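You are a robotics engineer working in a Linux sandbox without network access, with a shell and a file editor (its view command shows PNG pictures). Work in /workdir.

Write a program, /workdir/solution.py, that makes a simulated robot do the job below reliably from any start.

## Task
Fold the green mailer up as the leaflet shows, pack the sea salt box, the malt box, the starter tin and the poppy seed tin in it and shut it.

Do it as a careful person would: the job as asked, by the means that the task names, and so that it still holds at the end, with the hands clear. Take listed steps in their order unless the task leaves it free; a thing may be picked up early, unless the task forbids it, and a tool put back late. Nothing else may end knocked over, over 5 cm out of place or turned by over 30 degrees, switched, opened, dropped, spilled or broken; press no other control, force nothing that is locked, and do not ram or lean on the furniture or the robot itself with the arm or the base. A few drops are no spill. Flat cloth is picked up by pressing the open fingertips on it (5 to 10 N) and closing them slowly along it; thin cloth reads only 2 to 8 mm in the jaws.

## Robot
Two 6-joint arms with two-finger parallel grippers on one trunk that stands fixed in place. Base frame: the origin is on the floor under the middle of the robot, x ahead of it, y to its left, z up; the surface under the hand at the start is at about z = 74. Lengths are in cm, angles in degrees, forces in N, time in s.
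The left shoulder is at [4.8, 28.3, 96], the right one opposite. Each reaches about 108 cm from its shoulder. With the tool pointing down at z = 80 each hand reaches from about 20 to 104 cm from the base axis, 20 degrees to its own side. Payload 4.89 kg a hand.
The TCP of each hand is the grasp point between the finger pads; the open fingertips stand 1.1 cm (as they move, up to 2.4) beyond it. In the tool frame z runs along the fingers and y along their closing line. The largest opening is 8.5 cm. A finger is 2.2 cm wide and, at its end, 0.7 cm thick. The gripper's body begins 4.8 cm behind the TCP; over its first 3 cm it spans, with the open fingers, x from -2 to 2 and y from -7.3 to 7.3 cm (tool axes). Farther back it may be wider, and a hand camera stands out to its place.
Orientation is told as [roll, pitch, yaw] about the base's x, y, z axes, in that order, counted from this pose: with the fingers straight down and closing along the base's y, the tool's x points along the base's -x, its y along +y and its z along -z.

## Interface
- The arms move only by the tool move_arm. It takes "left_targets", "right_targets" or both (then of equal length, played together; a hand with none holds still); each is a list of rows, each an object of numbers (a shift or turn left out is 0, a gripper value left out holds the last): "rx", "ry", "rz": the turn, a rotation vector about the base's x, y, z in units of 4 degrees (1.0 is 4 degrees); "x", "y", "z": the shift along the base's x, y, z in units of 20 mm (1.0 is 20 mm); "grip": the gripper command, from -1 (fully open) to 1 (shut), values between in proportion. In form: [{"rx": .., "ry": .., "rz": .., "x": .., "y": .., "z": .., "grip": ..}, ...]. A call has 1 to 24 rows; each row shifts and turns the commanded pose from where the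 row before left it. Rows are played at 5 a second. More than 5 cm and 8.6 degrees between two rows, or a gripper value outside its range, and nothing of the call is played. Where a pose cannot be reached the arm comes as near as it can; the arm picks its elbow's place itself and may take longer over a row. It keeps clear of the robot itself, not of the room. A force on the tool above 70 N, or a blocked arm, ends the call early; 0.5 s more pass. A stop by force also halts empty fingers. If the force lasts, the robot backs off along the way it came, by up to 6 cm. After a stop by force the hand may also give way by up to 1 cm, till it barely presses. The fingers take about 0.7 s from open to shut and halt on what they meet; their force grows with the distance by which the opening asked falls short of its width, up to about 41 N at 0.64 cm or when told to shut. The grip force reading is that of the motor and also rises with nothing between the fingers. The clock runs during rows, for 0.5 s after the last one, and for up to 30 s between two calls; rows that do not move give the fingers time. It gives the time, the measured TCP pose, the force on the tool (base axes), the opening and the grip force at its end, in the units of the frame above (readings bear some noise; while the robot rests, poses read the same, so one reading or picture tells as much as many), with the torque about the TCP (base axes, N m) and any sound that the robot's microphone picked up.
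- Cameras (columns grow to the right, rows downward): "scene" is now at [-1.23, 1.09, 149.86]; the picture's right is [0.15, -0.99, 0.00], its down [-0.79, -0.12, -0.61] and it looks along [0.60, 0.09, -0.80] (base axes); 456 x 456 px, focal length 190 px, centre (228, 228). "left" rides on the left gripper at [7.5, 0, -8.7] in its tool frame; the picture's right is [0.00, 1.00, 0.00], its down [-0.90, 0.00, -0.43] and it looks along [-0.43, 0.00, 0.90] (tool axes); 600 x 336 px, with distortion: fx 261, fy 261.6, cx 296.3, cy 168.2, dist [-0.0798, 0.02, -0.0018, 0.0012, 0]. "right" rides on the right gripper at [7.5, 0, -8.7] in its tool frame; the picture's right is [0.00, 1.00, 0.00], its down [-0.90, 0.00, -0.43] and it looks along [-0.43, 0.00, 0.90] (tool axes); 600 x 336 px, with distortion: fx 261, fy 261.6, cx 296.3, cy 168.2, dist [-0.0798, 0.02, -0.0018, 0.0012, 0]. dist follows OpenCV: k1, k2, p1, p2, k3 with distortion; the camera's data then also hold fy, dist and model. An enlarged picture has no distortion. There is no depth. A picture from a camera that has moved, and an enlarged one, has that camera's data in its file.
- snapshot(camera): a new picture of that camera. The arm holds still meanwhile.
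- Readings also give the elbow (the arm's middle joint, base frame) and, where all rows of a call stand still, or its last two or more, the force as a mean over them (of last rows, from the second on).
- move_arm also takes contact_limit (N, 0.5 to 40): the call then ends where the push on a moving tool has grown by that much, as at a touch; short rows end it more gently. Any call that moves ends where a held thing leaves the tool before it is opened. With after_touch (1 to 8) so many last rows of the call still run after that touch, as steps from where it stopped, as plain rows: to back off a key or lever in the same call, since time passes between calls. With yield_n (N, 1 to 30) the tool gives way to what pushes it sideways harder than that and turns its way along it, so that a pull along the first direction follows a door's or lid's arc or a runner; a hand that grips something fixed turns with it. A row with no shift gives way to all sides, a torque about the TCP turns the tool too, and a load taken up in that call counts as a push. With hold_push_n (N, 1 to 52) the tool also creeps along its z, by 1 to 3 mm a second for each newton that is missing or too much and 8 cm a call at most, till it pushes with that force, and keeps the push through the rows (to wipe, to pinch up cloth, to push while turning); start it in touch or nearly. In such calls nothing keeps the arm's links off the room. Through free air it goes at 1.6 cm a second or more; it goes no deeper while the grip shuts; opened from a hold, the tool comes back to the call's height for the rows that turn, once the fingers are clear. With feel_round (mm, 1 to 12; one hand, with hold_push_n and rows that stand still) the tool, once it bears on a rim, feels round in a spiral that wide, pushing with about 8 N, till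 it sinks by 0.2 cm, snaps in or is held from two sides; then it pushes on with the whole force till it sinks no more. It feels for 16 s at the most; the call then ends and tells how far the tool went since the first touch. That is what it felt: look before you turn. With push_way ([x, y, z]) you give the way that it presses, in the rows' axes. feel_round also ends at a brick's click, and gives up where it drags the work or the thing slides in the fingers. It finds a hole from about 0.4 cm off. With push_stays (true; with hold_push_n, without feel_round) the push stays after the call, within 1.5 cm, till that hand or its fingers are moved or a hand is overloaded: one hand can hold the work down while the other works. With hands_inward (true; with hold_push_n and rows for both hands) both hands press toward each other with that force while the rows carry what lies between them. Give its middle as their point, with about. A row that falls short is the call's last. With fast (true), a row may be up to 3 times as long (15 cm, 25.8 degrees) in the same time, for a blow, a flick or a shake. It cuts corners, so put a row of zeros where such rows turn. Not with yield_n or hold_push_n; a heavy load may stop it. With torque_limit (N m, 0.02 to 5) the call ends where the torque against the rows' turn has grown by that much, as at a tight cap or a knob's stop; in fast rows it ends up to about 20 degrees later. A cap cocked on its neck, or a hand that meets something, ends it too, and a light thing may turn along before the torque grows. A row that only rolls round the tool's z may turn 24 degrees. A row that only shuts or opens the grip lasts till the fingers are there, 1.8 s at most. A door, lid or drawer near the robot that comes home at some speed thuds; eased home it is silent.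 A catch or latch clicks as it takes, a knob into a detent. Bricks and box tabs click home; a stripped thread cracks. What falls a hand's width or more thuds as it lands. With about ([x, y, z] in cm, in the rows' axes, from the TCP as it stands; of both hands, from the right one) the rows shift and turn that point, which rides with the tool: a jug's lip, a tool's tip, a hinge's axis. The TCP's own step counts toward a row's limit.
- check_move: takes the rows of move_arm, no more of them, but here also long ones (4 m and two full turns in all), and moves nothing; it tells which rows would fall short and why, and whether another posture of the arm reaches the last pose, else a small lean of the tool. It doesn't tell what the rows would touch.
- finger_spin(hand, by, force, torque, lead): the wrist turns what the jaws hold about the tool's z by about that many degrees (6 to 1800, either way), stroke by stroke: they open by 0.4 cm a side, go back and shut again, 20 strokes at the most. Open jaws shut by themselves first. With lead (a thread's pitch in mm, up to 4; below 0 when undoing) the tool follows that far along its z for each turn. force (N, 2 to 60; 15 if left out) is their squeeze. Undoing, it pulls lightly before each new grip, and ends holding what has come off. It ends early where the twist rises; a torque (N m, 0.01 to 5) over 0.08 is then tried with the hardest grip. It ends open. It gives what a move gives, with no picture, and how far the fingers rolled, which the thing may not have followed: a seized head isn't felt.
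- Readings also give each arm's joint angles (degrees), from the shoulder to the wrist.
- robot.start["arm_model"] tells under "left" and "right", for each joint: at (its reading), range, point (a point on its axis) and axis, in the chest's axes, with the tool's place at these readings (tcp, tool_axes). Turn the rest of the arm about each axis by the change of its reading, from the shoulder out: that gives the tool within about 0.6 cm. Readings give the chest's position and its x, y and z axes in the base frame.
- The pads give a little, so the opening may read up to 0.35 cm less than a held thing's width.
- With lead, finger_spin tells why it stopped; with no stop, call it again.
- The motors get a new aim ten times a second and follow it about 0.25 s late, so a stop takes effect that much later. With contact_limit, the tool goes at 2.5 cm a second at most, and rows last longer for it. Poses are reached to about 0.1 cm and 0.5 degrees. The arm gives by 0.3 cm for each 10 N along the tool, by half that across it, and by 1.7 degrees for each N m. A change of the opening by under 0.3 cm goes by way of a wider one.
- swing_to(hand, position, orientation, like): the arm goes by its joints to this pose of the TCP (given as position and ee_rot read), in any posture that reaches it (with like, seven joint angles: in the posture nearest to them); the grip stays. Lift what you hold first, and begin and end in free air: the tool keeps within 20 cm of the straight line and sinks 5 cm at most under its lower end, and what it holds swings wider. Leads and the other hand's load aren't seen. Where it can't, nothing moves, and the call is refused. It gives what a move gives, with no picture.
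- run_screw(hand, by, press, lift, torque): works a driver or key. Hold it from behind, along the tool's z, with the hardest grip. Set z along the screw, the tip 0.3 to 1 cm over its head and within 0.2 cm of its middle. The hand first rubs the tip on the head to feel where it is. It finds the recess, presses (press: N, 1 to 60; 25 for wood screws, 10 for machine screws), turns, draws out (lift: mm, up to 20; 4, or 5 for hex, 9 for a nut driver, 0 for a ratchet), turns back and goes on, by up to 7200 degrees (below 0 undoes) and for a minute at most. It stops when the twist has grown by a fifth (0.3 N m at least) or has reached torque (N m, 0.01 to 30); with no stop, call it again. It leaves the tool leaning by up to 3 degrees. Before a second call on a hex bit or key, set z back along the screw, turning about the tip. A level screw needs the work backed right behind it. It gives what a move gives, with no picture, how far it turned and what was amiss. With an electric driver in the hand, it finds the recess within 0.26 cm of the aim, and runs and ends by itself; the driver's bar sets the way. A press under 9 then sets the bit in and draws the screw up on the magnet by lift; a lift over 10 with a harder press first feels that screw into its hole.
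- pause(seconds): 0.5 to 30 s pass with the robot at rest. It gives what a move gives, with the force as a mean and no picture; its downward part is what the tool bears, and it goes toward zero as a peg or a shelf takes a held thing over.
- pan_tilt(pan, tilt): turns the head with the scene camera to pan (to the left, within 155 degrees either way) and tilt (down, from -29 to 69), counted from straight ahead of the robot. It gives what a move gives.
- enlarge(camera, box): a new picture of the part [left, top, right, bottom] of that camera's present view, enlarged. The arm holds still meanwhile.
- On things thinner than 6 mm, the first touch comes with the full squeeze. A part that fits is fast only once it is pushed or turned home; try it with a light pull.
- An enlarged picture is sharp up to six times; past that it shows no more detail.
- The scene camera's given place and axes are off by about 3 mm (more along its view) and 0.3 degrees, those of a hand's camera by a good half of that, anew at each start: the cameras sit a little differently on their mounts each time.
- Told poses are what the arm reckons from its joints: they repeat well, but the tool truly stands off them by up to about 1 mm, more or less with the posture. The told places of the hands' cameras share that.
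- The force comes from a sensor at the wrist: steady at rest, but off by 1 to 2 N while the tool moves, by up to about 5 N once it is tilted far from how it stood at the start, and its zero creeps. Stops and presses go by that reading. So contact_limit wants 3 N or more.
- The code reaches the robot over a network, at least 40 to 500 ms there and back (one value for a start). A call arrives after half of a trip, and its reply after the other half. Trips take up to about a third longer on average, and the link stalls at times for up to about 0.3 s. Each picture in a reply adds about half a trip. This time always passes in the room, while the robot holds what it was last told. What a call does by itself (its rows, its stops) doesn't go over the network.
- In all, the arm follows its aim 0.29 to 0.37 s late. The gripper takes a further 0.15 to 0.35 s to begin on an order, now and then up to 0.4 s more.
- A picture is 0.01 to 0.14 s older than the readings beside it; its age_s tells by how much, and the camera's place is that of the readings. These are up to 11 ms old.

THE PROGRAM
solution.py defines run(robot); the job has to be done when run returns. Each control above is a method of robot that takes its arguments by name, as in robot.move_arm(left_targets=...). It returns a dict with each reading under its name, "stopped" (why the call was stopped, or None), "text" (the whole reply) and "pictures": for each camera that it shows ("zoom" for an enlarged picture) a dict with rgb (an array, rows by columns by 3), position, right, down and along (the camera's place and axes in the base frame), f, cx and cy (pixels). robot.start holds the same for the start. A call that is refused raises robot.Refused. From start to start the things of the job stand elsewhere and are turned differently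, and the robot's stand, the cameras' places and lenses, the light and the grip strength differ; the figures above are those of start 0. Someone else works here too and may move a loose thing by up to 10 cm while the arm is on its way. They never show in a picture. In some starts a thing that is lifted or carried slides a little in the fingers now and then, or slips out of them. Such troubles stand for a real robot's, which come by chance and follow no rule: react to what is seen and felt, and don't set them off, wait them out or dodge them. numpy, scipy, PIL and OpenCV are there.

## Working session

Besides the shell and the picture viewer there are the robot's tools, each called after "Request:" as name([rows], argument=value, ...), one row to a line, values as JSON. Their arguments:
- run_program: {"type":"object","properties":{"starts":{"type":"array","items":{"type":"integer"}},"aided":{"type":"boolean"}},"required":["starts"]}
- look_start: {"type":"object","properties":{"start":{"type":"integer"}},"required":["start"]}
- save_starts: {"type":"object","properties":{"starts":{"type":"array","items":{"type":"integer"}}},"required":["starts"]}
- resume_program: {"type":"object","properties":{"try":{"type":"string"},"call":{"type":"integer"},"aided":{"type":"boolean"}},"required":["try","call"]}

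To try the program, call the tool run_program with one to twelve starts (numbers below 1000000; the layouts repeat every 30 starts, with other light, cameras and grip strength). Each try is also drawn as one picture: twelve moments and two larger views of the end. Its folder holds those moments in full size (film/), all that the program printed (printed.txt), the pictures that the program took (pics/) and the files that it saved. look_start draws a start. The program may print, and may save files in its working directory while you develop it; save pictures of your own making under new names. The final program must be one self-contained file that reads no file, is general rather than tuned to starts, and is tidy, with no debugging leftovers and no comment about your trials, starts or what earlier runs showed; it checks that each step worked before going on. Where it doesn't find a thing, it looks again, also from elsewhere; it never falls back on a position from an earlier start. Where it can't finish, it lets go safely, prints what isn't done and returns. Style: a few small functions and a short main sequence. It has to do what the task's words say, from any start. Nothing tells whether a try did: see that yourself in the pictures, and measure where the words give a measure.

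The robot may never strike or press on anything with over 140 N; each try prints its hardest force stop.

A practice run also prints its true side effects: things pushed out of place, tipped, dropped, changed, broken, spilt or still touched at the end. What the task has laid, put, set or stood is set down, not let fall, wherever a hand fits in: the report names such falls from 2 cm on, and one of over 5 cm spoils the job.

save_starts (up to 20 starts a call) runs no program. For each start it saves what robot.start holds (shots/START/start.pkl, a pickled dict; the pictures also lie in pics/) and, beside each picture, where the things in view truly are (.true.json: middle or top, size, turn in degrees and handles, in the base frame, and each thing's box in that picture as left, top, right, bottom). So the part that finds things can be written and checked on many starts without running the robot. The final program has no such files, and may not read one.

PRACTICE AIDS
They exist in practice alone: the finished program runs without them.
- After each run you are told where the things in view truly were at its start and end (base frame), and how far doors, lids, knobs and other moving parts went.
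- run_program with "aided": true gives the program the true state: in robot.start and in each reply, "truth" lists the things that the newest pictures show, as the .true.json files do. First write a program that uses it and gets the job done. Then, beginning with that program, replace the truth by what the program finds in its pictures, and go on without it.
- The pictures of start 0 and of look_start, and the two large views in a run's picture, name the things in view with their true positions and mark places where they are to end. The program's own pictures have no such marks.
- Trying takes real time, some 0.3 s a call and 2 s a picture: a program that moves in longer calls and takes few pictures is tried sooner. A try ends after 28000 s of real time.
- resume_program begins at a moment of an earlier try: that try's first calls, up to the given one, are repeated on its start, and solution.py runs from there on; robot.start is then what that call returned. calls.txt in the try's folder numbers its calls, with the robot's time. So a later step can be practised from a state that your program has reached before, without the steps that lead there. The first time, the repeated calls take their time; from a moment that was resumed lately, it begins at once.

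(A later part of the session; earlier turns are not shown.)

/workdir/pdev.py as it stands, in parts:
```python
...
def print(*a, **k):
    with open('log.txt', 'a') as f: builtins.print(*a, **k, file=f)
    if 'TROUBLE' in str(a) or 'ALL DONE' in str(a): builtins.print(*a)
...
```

View /workdir/m_end123.png

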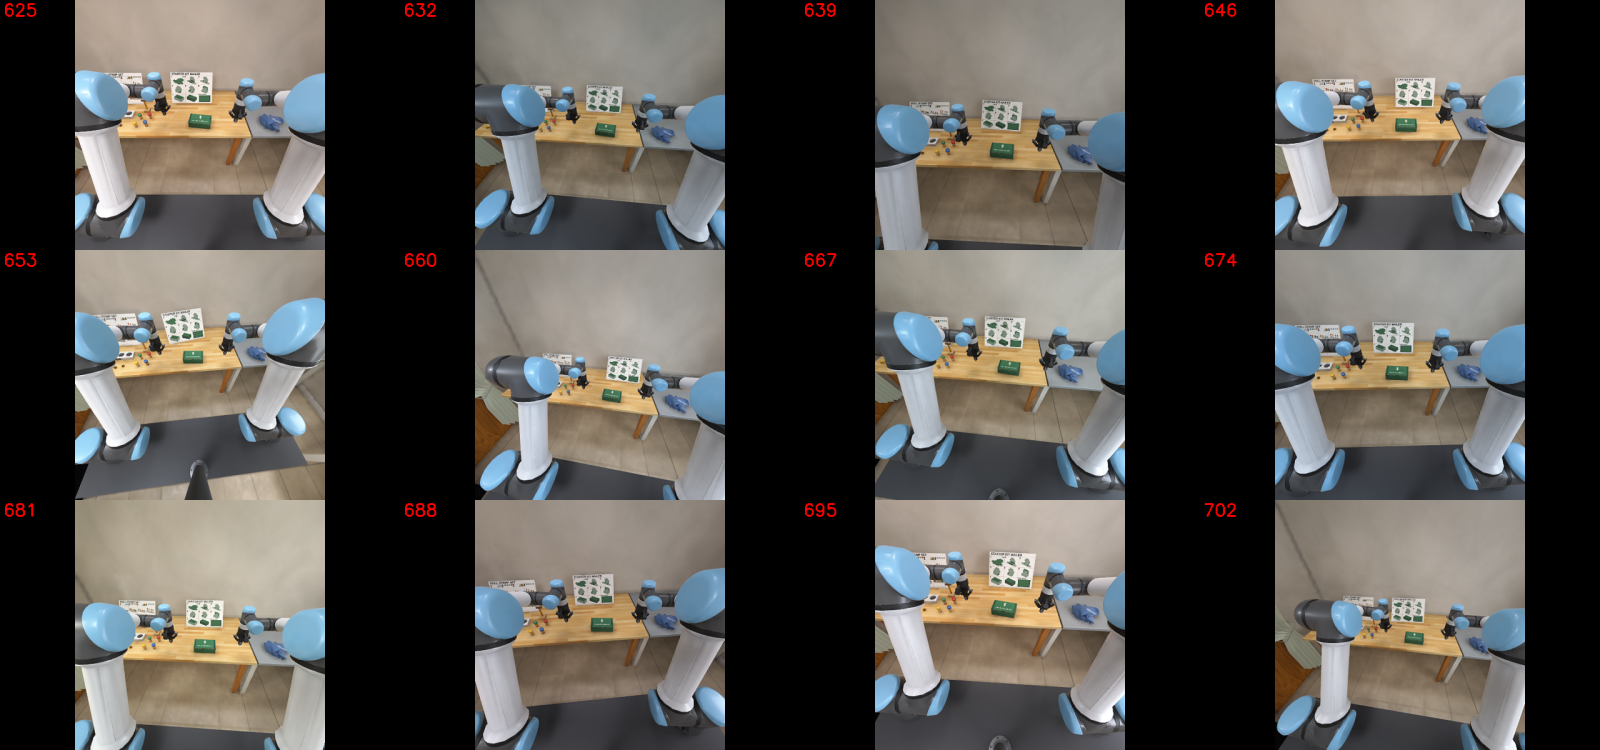

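View /workdir/runs/123_start702/film.png

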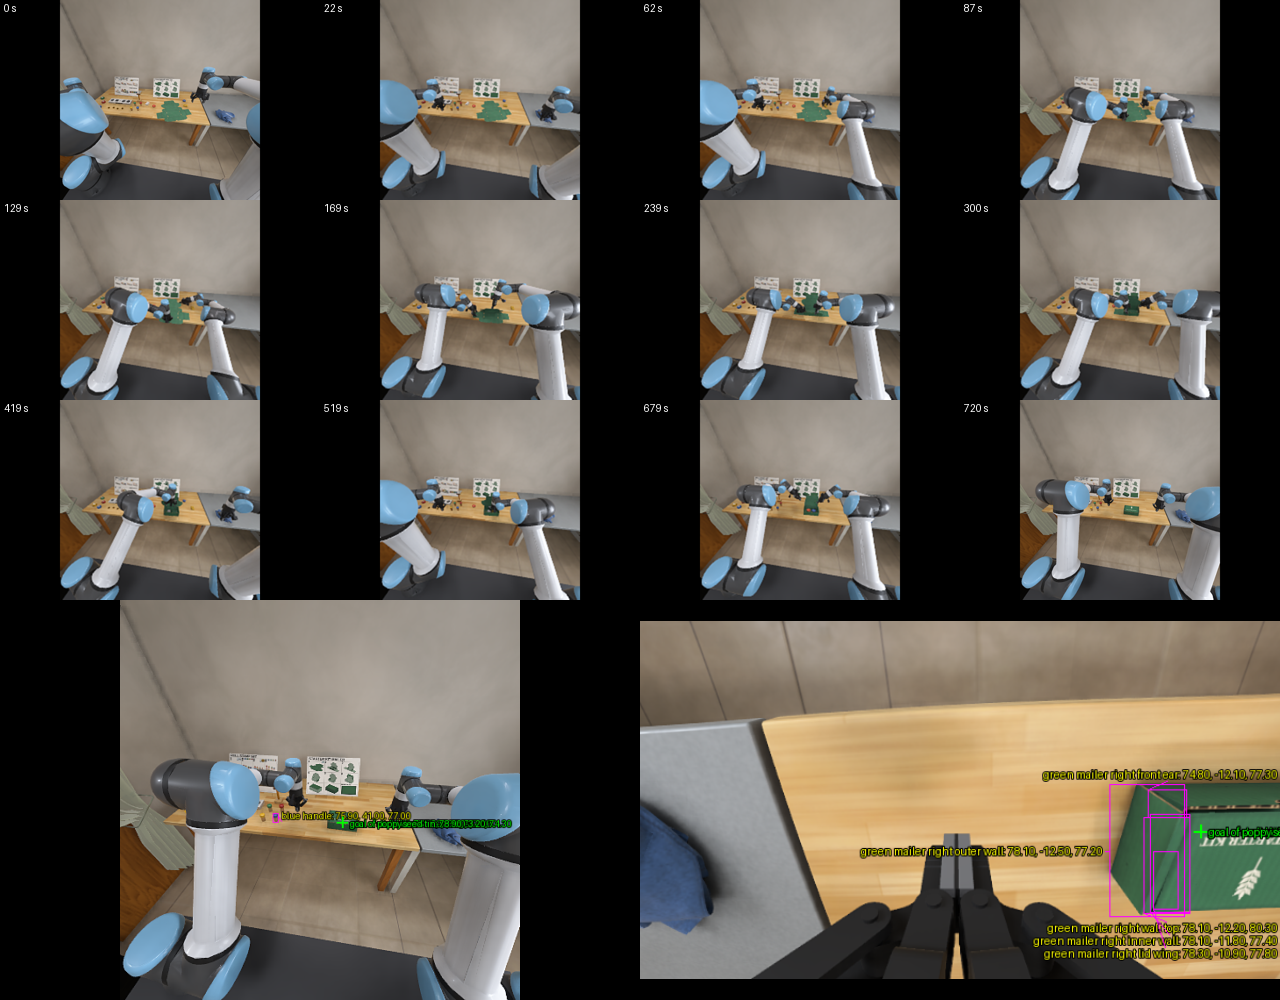

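```bash
cd /workdir; ls -d runs/123_*; ls runs/123_start625; ls runs/123_start625/pics | head -100; cat runs/123_start625/printed.txt; for d in runs/123_*; do echo $d $(wc -l < $d/calls.txt) $(ls $d/pics/*.png | wc -l); done
```

```text
runs/123_start625
runs/123_start632
runs/123_start639
runs/123_start646
runs/123_start653
runs/123_start660
runs/123_start667
runs/123_start674
runs/123_start681
runs/123_start688
runs/123_start695
runs/123_start702
calls.txt
film
film.png
pics
printed.txt
solution.py
000_left.json
000_left.png
000_right.json
000_right.png
000_scene.json
000_scene.png
001_scene.json
001_scene.png
003_zoom.json
003_zoom.png
007_right.json
007_right.png
011_right.json
011_right.png
013_zoom.json
013_zoom.png
016_zoom.json
016_zoom.png
017_zoom.json
017_zoom.png
018_zoom.json
018_zoom.png
021_zoom.json
021_zoom.png
032_zoom.json
032_zoom.png
033_zoom.json
033_zoom.png
034_zoom.json
034_zoom.png
037_zoom.json
037_zoom.png
048_zoom.json
048_zoom.png
049_zoom.json
049_zoom.png
050_zoom.json
050_zoom.png
059_zoom.json
059_zoom.png
068_zoom.json
068_zoom.png
091_zoom.json
091_zoom.png
106_zoom.json
106_zoom.png
107_zoom.json
107_zoom.png
113_zoom.json
113_zoom.png
119_zoom.json
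119_zoom.png
127_zoom.json
127_zoom.png
133_zoom.json
133_zoom.png
139_zoom.json
139_zoom.png
140_zoom.json
140_zoom.png
151_zoom.json
151_zoom.png
169_zoom.json
169_zoom.png
170_zoom.json
170_zoom.png
180_zoom.json
180_zoom.png
195_zoom.json
195_zoom.png
197_zoom.json
197_zoom.png
198_zoom.json
198_zoom.png
199_zoom.json
199_zoom.png
205_left.json
205_left.png
209_left.json
209_left.png
213_zoom.json
213_zoom.png
223_left.json
223_left.png
227_zoom.json
227_zoom.png
229_zoom.json
229_zoom.png
230_zoom.json
230_zoom.png
231_zoom.json
231_zoom.png
236_right.json
236_right.png
240_right.json
240_right.png
245_zoom.json
245_zoom.png
254_right.json
254_right.png
The mailer is folded, packed and shut.
runs/123_start625 309 71
runs/123_start632 326 73
runs/123_start639 325 76
runs/123_start646 315 72
runs/123_start653 324 77
runs/123_start660 326 76
runs/123_start667 371 89
runs/123_start674 333 78
runs/123_start681 335 78
runs/123_start688 313 73
runs/123_start695 312 72
runs/123_start702 462 99
```

```bash
cd /workdir; wc -l solution.py; cmp solution.py v123/solution.py 2>&1; cat p7_main.py
```

```text
1509 solution.py
cmp: v123/solution.py: No such file or directory


# ---------------------------------------------------------------- the job

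def withdraw(job):
    """Set down whatever is carried, let go and take the hands away."""
    for side in sorted(HAND, key=job.width, reverse=True):
        with suppress(Trouble, job.robot.Refused):
            job.sync()
            if job.opening[side] == 0 and job.width(side) > 1.5:
                job.go(side, [job.tip(side) * (1, 1, 0)], 0.4, carrying=True, contact_limit=4)
            if job.width(side) > 0.15:
                job.grip(side, min(job.width(side) + 1.5, 8.5), yielding=True)
            away = job.drawn_back(side, 9)
            job.go(side, [away, np.maximum(away, (-99, -99, 22))], 2, yielding=True)


def attempt(job, step, times):
    """Do a step, and after trouble clear the hands and begin it anew. Returns the trouble that remains."""
    for _ in range(times):
        try:
            return step(job)
        except (Trouble, job.robot.Refused) as trouble:
            remaining = trouble
            withdraw(job)
    return remaining


STEPS = {
    "find the mailer and the table's edge": (calibrate, 2),
    'place the flat mailer': (place_blank, 3),
    'raise the back wall': (fold_back_wall, 3),
    'raise the front wall': (fold_front_wall, 1),
    'fold the ears in and lock the side walls': (fold_side_walls, 1),
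    'pack the goods': (pack_goods, 3),
    'fold the wings in': (fold_wings, 3),
    'shut the lid': (shut_lid, 1),
}


def run(robot):
    job = Job(robot)
    for done, (step, times) in enumerate(STEPS.values()):
        trouble = attempt(job, step, times)
        if trouble:
            print(f'Not done: {", ".join(list(STEPS)[done:])} ({trouble}).')
            return
    print('The mailer is folded, packed and shut.')
```

```bash
cd /workdir; cat p5*.py p6*.py | head -520; cmp solution.py runs/123_start702/solution.py && echo same
```

```text
# ---------------------------------------------------------------- packing

OVER_WALL = 10.5   # high enough for a thing that has slid in the fingers


def choose_slot(job, side, good):
    """The lowest place in the tray where a thing stands firmly and the fingers have room."""
    v, u = np.mgrid[-6:6:0.1, -9:9:0.1]
    heights = np.full(u.shape, 2 * HALF_CARD)
    for corners in job.packed:
        heights = np.maximum(heights, corners[:, 2].max() * draw(u.shape, [hull((corners[:, :2] + (9, 6)) * 10)]))

    def area(across, along):
        return np.ones((int(10 * along) | 1, int(10 * across) | 1))

    length, width, _ = good.size
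    level = np.maximum(cv2.dilate(heights, area(width + 0.3, length + 0.3)),
                       cv2.dilate(heights, area(width + 2.6, 2.4)) - 0.3)
    unsteady = cv2.erode(heights, area(1.6, 1.6)) < level - 0.4
    cramped = (abs(u) > np.where(level < 1, 2.85, 3.35)) | (abs(v - 0.4) > 1.5)
    best = (level + 1.5 * unsteady + 99 * cramped - 0.1 * abs(u) - 0.01 * side * u + 0.3 * abs(v - 0.4)).argmin()
    return vec(u.flat[best], v.flat[best], level.flat[best])


def carry_in(job, side, name, grasp):
    """Take the held thing low over the table, then over the side wall and down. Tell whether it may be in the tray."""
    _, lean, width = grasp
    travel(job, side, [vec(23 * side, -1, CARRY_HEIGHT), leaning(-90, lean), 0], carrying=True)
    if not holds(job, side, width):
        return False
    observe(job)
    point = choose_slot(job, side, job.goods[name]) + (0, 0, GRIP_HEIGHT)
    beside, above = vec(17 * side, -1, OVER_WALL), vec(point[0], point[1] - 0.7, OVER_WALL)
    job.go(side, [[beside, leaning(-90, lean)], above], 2.5, carrying=True)
    if holds(job, side, width):
        job.go(side, [point + (0, -0.1, 1.2)], 0.4, carrying=True, contact_limit=8)
    if holds(job, side, width) and job.tip(side)[2] > point[2] + 2.5:
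        job.go(side, [above, beside], 2.5, carrying=True)
        set_aside(job, side, name, grasp, area_round(job.mailer, FOLDED))
        return False
    put_down(job, side, point, width)
    return True


def in_tray(job, good):
    return good is not None and np.all(abs(job.to_mailer(good.centre)) < (8, 5, 5))


def find_in_tray(job, side, name):
    """Look into the tray for a thing, from one place after another."""
    job.go(side, [np.maximum(job.tip(side), (-99, -99, 10))])
    for u, v in ((2, 0.5), (0, 3)):
        job.go(side, [[vec(side * u, v, 11), leaning(-90, 8), 8.5]])
        picture = job.look_from(side)
        seen = [find_good(picture, name, TABLE + level, job.to_robot(vec(0, 0, level)), 9) for level in (0.3, 2.2)]
        seen = [good for good in seen if in_tray(job, good)]
        if seen:
            return min(seen, key=lambda good: good.misfit)
    return None


def pack_good(job, name):
    """Bring a thing into the tray, and return it as it is seen to lie there."""
    inside = None
    for _ in range(8):
        job.park()
        observe(job)
        if in_tray(job, inside):
            return inside
        survey(job, [name])
        if in_tray(job, job.goods[name]):
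            return job.goods[name]
        side = side_of(job, name)
        grasp = pick_up(job, side, name)
        inside = None
        if grasp and not suits_tray(job.goods[name], *grasp[1:]):
            set_aside(job, side, name, grasp, area_round(job.mailer, FOLDED))
        elif grasp and carry_in(job, side, name, grasp):
            inside = find_in_tray(job, side, name)
        travel(job, side, [vec(27 * side, -8, 14), hand(side), 0])
    raise Trouble(f'the {name} could not be packed')


def pack_goods(job):
    """Stand the boxes on the tray's floor and the tins on the boxes."""
    for name in list(COLOURS)[len(job.packed):]:
        good = pack_good(job, name)
        job.packed.append(job.to_mailer(good.corners))
        del job.goods[name]


# ---------------------------------------------------------------- shutting

def on_lid(tilt, u, inward, along):
    """A point given from the lid's hinge, when the lid leans forward by tilt."""
    return vec(u, 5.95, 6.22) + turn(x=tilt) @ (0, -inward, along)


def round_lid(side, u, inner, outer, along, tilt=-5):
    """The pose with one fingertip before the lid and one behind it, coming in from the side.

    The hand is kept steep, so that the forearm stays clear of the table when the lid comes down.
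    """
    return [on_lid(tilt, side * u, (inner + outer) / 2, along), turn(x=tilt) @ hand(side, 90, 43), max(0, inner - outer)]


def behind_wing(side, angle):
    """One finger turns the wing in, while the other goes behind the lid to squeeze against."""
    (cos, sin), radius = cos_sin(angle), blend(angle, (100, 170), (3.6, 2.8))
    inner = radius * sin - 0.2 * cos - blend(angle, (80, 100), (0.7, 0))
    outer = blend(angle, (40, 75, 120, 160), (min(inner, 1.5), -1, -0.8, -0.15))
    return round_lid(side, 8.2 + radius * cos + blend(angle, (0, 60), (0, 0.75)) + 0.15 * sin, inner, outer, 5.7)


def fold_wing(job, side, beyond):
    point, axes, _ = behind_wing(side, -10)
    job.go(side, [[point + (7 * side, 0, 4), axes, 0], point + (4 * side, 2, 2), point + (0, 1.5, 0)])
    job.go(side, [behind_wing(side, angle) for angle in range(-10, beyond + 1, 10)], 1.2)


def fold_wings(job):
    """Fold both wings in, and keep hold of the lid and its right wing."""
    job.park()
    observe(job)
    job.go(-1, [[vec(-24, 2, 22), hand(-1, 90, 45), 5], round_lid(-1, 13, 2.5, -2.5, 14.5),
                round_lid(-1, 5.2, 2.5, -2.5, 6.8)])
    pinch(job, -1, 0.3)
    fold_wing(job, 1, 170)
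    pinch(job, 1, 0.7)
    job.grip(-1, 4)
    job.go(-1, [job.drawn_back(-1, 11)])
    fold_wing(job, -1, 160)
    job.go(-1, [behind_wing(-1, angle) for angle in range(160, 74, -10)], 1.2)
    job.go(-1, [job.drawn_back(-1, 6)])
    job.mailer.update({('wing', -1): 88, ('wing', 1): 172})
    check(observe(job, ('wing', -1))[0] > 75, 'the left wing does not stay in')
    check(np.linalg.norm(job.tip(1) - behind_wing(1, 170)[0]) < 1.5, 'the lid has slid in the jaws')


def behind_flap(tilt, angle):
    (cos, sin), radius = cos_sin(tilt + angle), blend(angle, (60, 104), (3.8, 3))
    axes = hand(-1, 0, 25, blend(tilt + angle, (50, 160), (-5, -35)))
    return against(on_lid(tilt, 4.5, 0, 10.45) + radius * vec(0, -sin, cos), (0, cos, sin), axes)


def behind_lid(tilt):
    cos, sin = cos_sin(tilt)
    return against(on_lid(tilt, -1, 0, 8.5), (0, cos, sin), hand(-1, 0, 25, -5))


def tuck_flap(job):
    """Lower the lid with one hand while the other steers the flap in behind the front wall."""
    def holding(tilt):
        return round_lid(1, 6.2, 0.55, -0.15, 5.7, tilt)[:2]

    job.go(1, [holding(tilt) for tilt in range(0, 51, 10)], 1)
    point, axes, _ = behind_flap(50, -10)
    job.go(-1, [[vec(-20, -2, 22), axes, 0], point + (0, 1, 3), point])
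    job.go(-1, [behind_flap(50, angle) for angle in (*range(0, 121, 10), 125)], 1)
    tilts = range(53, 66, 3)
    job.move({-1: [behind_flap(tilt, 125) for tilt in tilts], 1: [holding(tilt) for tilt in tilts]}, 1)
    job.go(-1, [job.tip(-1) + (0, -2.5, 1), job.tip(-1) + (0, -2, 5.5), behind_lid(52), behind_lid(64)], 1.5)
    job.grip(1, 1.6)
    job.go(1, [job.drawn_back(1, 9)], 1.5)


def lid_gap(job):
    """How far the lid's front stands above the walls, seen from the side between the open jaws."""
    job.go(1, [[vec(24, -1, 12), hand(1, 90, 45), 8.5], vec(22, -1, 5)])
    picture = job.look_from(1)
    job.go(1, [vec(24, -1, 12)])
    v, z = np.meshgrid(np.arange(-4.5, -2.5, 0.1), np.arange(4, 16, 0.1))
    green = shows_card(picture, job.to_robot(np.stack([0 * v + 8.2, v, z], -1))).mean(1) > 0.5
    check(green[:15].any(), 'the shut mailer is not seen')
    return z[green].max() - 6.6


def shut_lid(job):
    tuck_flap(job)
    for force in (6, 9, 12):
        job.go(-1, [behind_lid(tilt) for tilt in range(66, 91, 3)], 1)
        job.go(-1, [job.tip(-1) - (0, 0, 1.5)], 0.2, contact_limit=force)
        job.go(-1, [job.tip(-1) + (0, 0, 5)], 0.5)
        stand_by(job)
        job.mailer.update({'back': 90, 'front': 85, 'lid': 91, 'flap': 88, ('wing', 1): 100})
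        observe(job)
        if lid_gap(job) < 0.6:
            return stand_by(job)
        job.go(-1, [vec(-18, 0, 20), behind_lid(30)])
    raise Trouble('the lid does not stay shut')
same
```

```bash
cd /workdir; cut -c1-150 runs/123_start625/calls.txt | sed -n '225,309p'
```

```text
225 434.3 s check_move
226 438.4 s move_arm
227 439.5 s move_arm
228 439.6 s snapshot
229 439.8 s check_move
230 441.0 s move_arm
231 442.1 s move_arm
232 442.2 s snapshot
233 444.6 s move_arm
234 447.2 s move_arm
235 449.5 s move_arm
236 449.6 s enlarge
237 452.7 s move_arm
238 456.8 s move_arm
239 458.8 s move_arm
240 460.5 s move_arm
241 461.8 s move_arm
242 462.7 s move_arm
243 463.8 s move_arm
244 464.9 s move_arm
245 465.0 s snapshot
246 469.4 s move_arm
247 471.5 s move_arm
248 471.6 s enlarge
249 472.9 s move_arm
250 473.0 s enlarge
251 473.4 s enlarge
252 473.5 s enlarge
253 473.8 s check_move
254 477.5 s move_arm
255 478.6 s move_arm
256 478.7 s snapshot
257 478.9 s check_move
258 480.0 s move_arm
259 481.1 s move_arm
260 481.2 s snapshot
261 483.6 s move_arm
262 485.7 s move_arm
263 488.4 s move_arm
264 488.5 s enlarge
265 491.4 s move_arm
266 495.5 s move_arm
267 497.7 s move_arm
268 499.4 s move_arm
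269 500.9 s move_arm
270 501.8 s move_arm
271 503.5 s move_arm
272 504.6 s move_arm
273 504.7 s snapshot
274 509.1 s move_arm
275 511.0 s move_arm
276 511.1 s enlarge
277 512.4 s move_arm
278 512.5 s enlarge
279 517.7 s move_arm
280 519.6 s move_arm
281 523.7 s move_arm
282 528.4 s move_arm
283 534.5 s move_arm
284 536.0 s move_arm
285 537.7 s move_arm
286 539.6 s move_arm
287 541.1 s move_arm
288 543.2 s move_arm
289 548.3 s move_arm
290 550.8 s move_arm
291 551.9 s move_arm
292 552.0 s enlarge
293 555.2 s move_arm
294 559.9 s move_arm
295 563.4 s move_arm
296 565.1 s move_arm
297 568.6 s move_arm
298 570.3 s move_arm
299 572.3 s move_arm
300 574.8 s move_arm
301 576.9 s move_arm
302 579.6 s move_arm
303 583.7 s move_arm
304 583.9 s enlarge
305 587.8 s move_arm
306 588.9 s move_arm
307 589.0 s snapshot
308 590.4 s move_arm
309 593.8 s move_arm
```

```bash
cd /workdir; L=""; for d in runs/123_*; do f=$(ls $d/pics/*_zoom.png | sort | tail -3 | head -1); echo $f; L="$L $f"; done; python3 -c "
from PIL import Image; import sys
for f in '$L'.split(): print(f, Image.open(f).size)"; cat montage.py; python3 montage.py m_packed123.png 4 0.5 $L
```

```text
runs/123_start625/pics/319_zoom.png
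runs/123_start632/pics/342_zoom.png
runs/123_start639/pics/341_zoom.png
runs/123_start646/pics/330_zoom.png
runs/123_start653/pics/341_zoom.png
runs/123_start660/pics/341_zoom.png
runs/123_start667/pics/385_zoom.png
runs/123_start674/pics/350_zoom.png
runs/123_start681/pics/352_zoom.png
runs/123_start688/pics/326_zoom.png
runs/123_start695/pics/326_zoom.png
runs/123_start702/pics/479_zoom.png
runs/123_start625/pics/319_zoom.png (456, 456)
runs/123_start632/pics/342_zoom.png (456, 456)
runs/123_start639/pics/341_zoom.png (456, 456)
runs/123_start646/pics/330_zoom.png (456, 456)
runs/123_start653/pics/341_zoom.png (456, 456)
runs/123_start660/pics/341_zoom.png (456, 456)
runs/123_start667/pics/385_zoom.png (456, 456)
runs/123_start674/pics/350_zoom.png (456, 456)
runs/123_start681/pics/352_zoom.png (456, 456)
runs/123_start688/pics/326_zoom.png (456, 456)
runs/123_start695/pics/326_zoom.png (456, 456)
runs/123_start702/pics/479_zoom.png (456, 456)
import sys, cv2, numpy as np
def montage(files,out,cols,scale=1.0,labels=None):
    ims=[cv2.imread(f) if isinstance(f,str) else f for f in files]
    ims=[cv2.resize(i,None,fx=scale,fy=scale,interpolation=cv2.INTER_AREA if scale<1 else cv2.INTER_CUBIC) for i in ims]
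    h=max(i.shape[0] for i in ims); w=max(i.shape[1] for i in ims)
    rows=(len(ims)+cols-1)//cols
    M=np.zeros((rows*h,cols*w,3),np.uint8)
    for k,i in enumerate(ims):
        r,c=divmod(k,cols); M[r*h:r*h+i.shape[0],c*w:c*w+i.shape[1]]=i
        lab=labels[k] if labels else (files[k][-22:] if isinstance(files[k],str) else str(k))
        cv2.putText(M,lab,(c*w+3,r*h+14),0,0.45,(0,0,0),3);cv2.putText(M,lab,(c*w+3,r*h+14),0,0.45,(0,255,255),1)
    cv2.imwrite(out,M)
if __name__=='__main__':
    montage(sys.argv[4:],sys.argv[1],int(sys.argv[2]),float(sys.argv[3]))
```

```bash
cd /workdir; L=""; for d in runs/123_*; do f=$(ls $d/pics/*_zoom.png | sort | tail -3 | head -1); L="$L $f"; done; python3 montage.py m_packed123.png 4 1.0 $L
```

```text
(no output)
```

View /workdir/m_packed123.png

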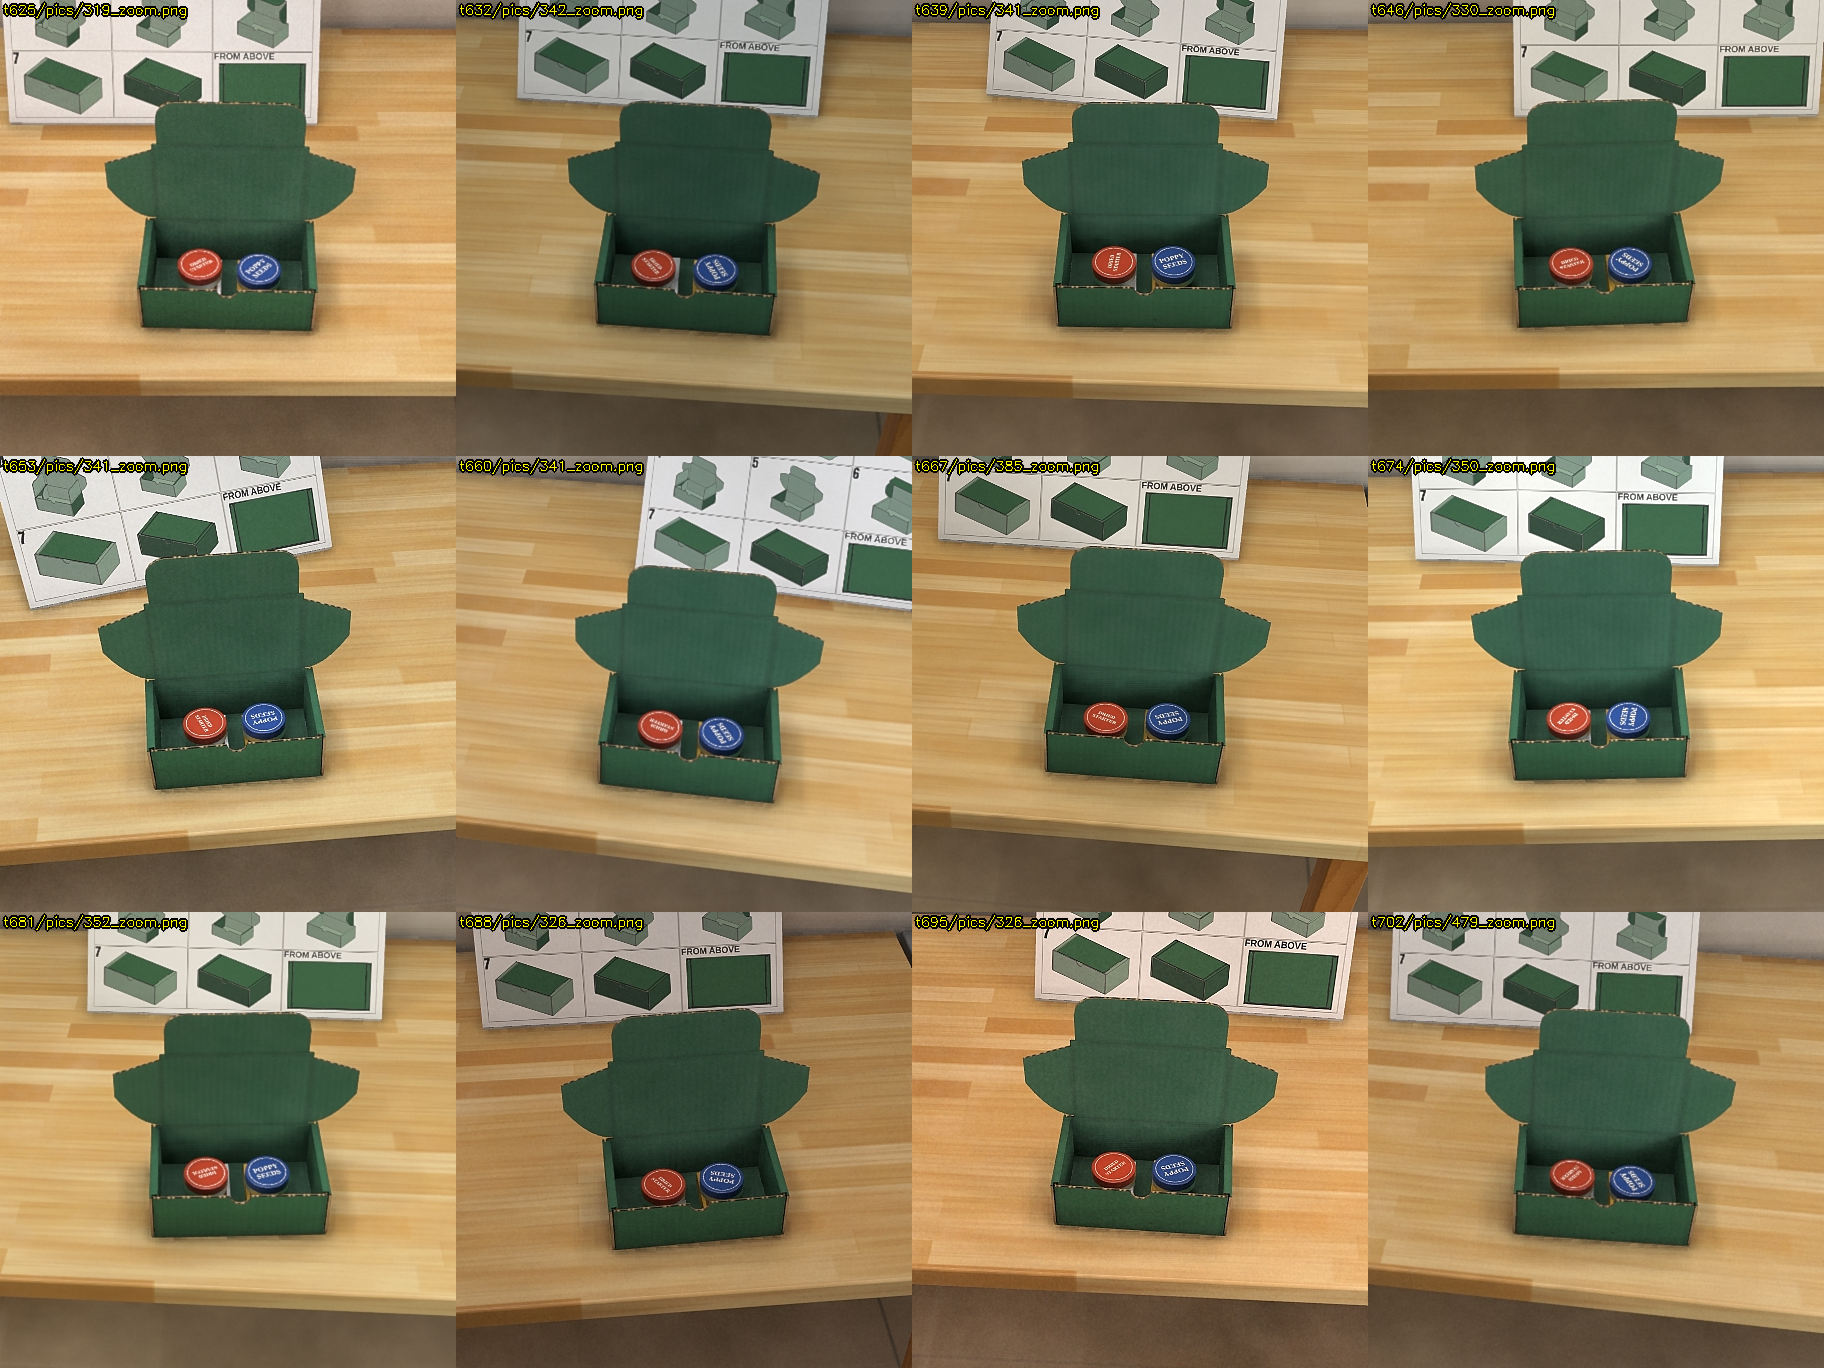

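```bash
cd /workdir; python3 montage.py m_702.png 10 0.4 $(ls runs/123_start702/pics/*_zoom.png | sort); python3 montage.py m_667.png 10 0.4 $(ls runs/123_start667/pics/*_zoom.png | sort); for s in 702 667 625; do echo $s; ls runs/123_start$s/pics/*.png | xargs -n1 basename | sed 's/.png//; s/_zoom/z/; s/_left/L/; s/_right/R/; s/_scene/S/' | tr '\n' ' '; echo; done
```

```text
702
000L 000R 000S 001S 003z 007R 011R 014z 016z 017z 018z 024R 029R 035z 036z 038z 043R 047R 058z 059z 060z 063z 074z 075z 076z 079z 091z 092z 093z 102z 110z 132z 146z 147z 153z 159z 167z 173z 178z 179z 190z 208z 209z 219z 233z 235z 236z 237z 241L 245L 250z 260L 263z 265z 266z 267z 271R 275R 280z 285R 288R 291z 292z 293z 299R 303R 314z 315z 316z 320R 324R 328z 338R 341z 343z 344z 345z 349L 353L 358z 367L 370z 372z 373z 374z 408R 440R 449z 450z 451z 456R 460R 464z 473R 477z 479z 493z 505z 509R 
667
000L 000R 000S 001S 003z 007L 011L 014z 016z 017z 018z 024R 029R 039z 040z 041z 046R 050R 061z 062z 063z 066z 077z 078z 080z 082z 094z 095z 096z 105z 113z 135z 149z 150z 156z 162z 170z 176z 181z 182z 193z 212z 213z 223z 237z 240z 241z 242z 246L 250L 254z 264L 267z 269z 270z 271z 276R 280R 284z 294R 297z 299z 300z 301z 305L 309L 313z 319L 322L 325z 326z 327z 332L 336L 341z 350L 353z 355z 356z 358z 362R 366R 370z 380R 383z 385z 400z 413z 416R 
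625
000L 000R 000S 001S 003z 007R 011R 013z 016z 017z 018z 021z 032z 033z 034z 037z 048z 049z 050z 059z 068z 091z 106z 107z 113z 119z 127z 133z 139z 140z 151z 169z 170z 180z 195z 197z 198z 199z 205L 209L 213z 223L 227z 229z 230z 231z 236R 240R 245z 254R 258z 260z 261z 262z 266L 270L 274z 284L 287z 289z 290z 291z 295R 300R 304z 313R 317z 319z 334z 347z 350R 
```

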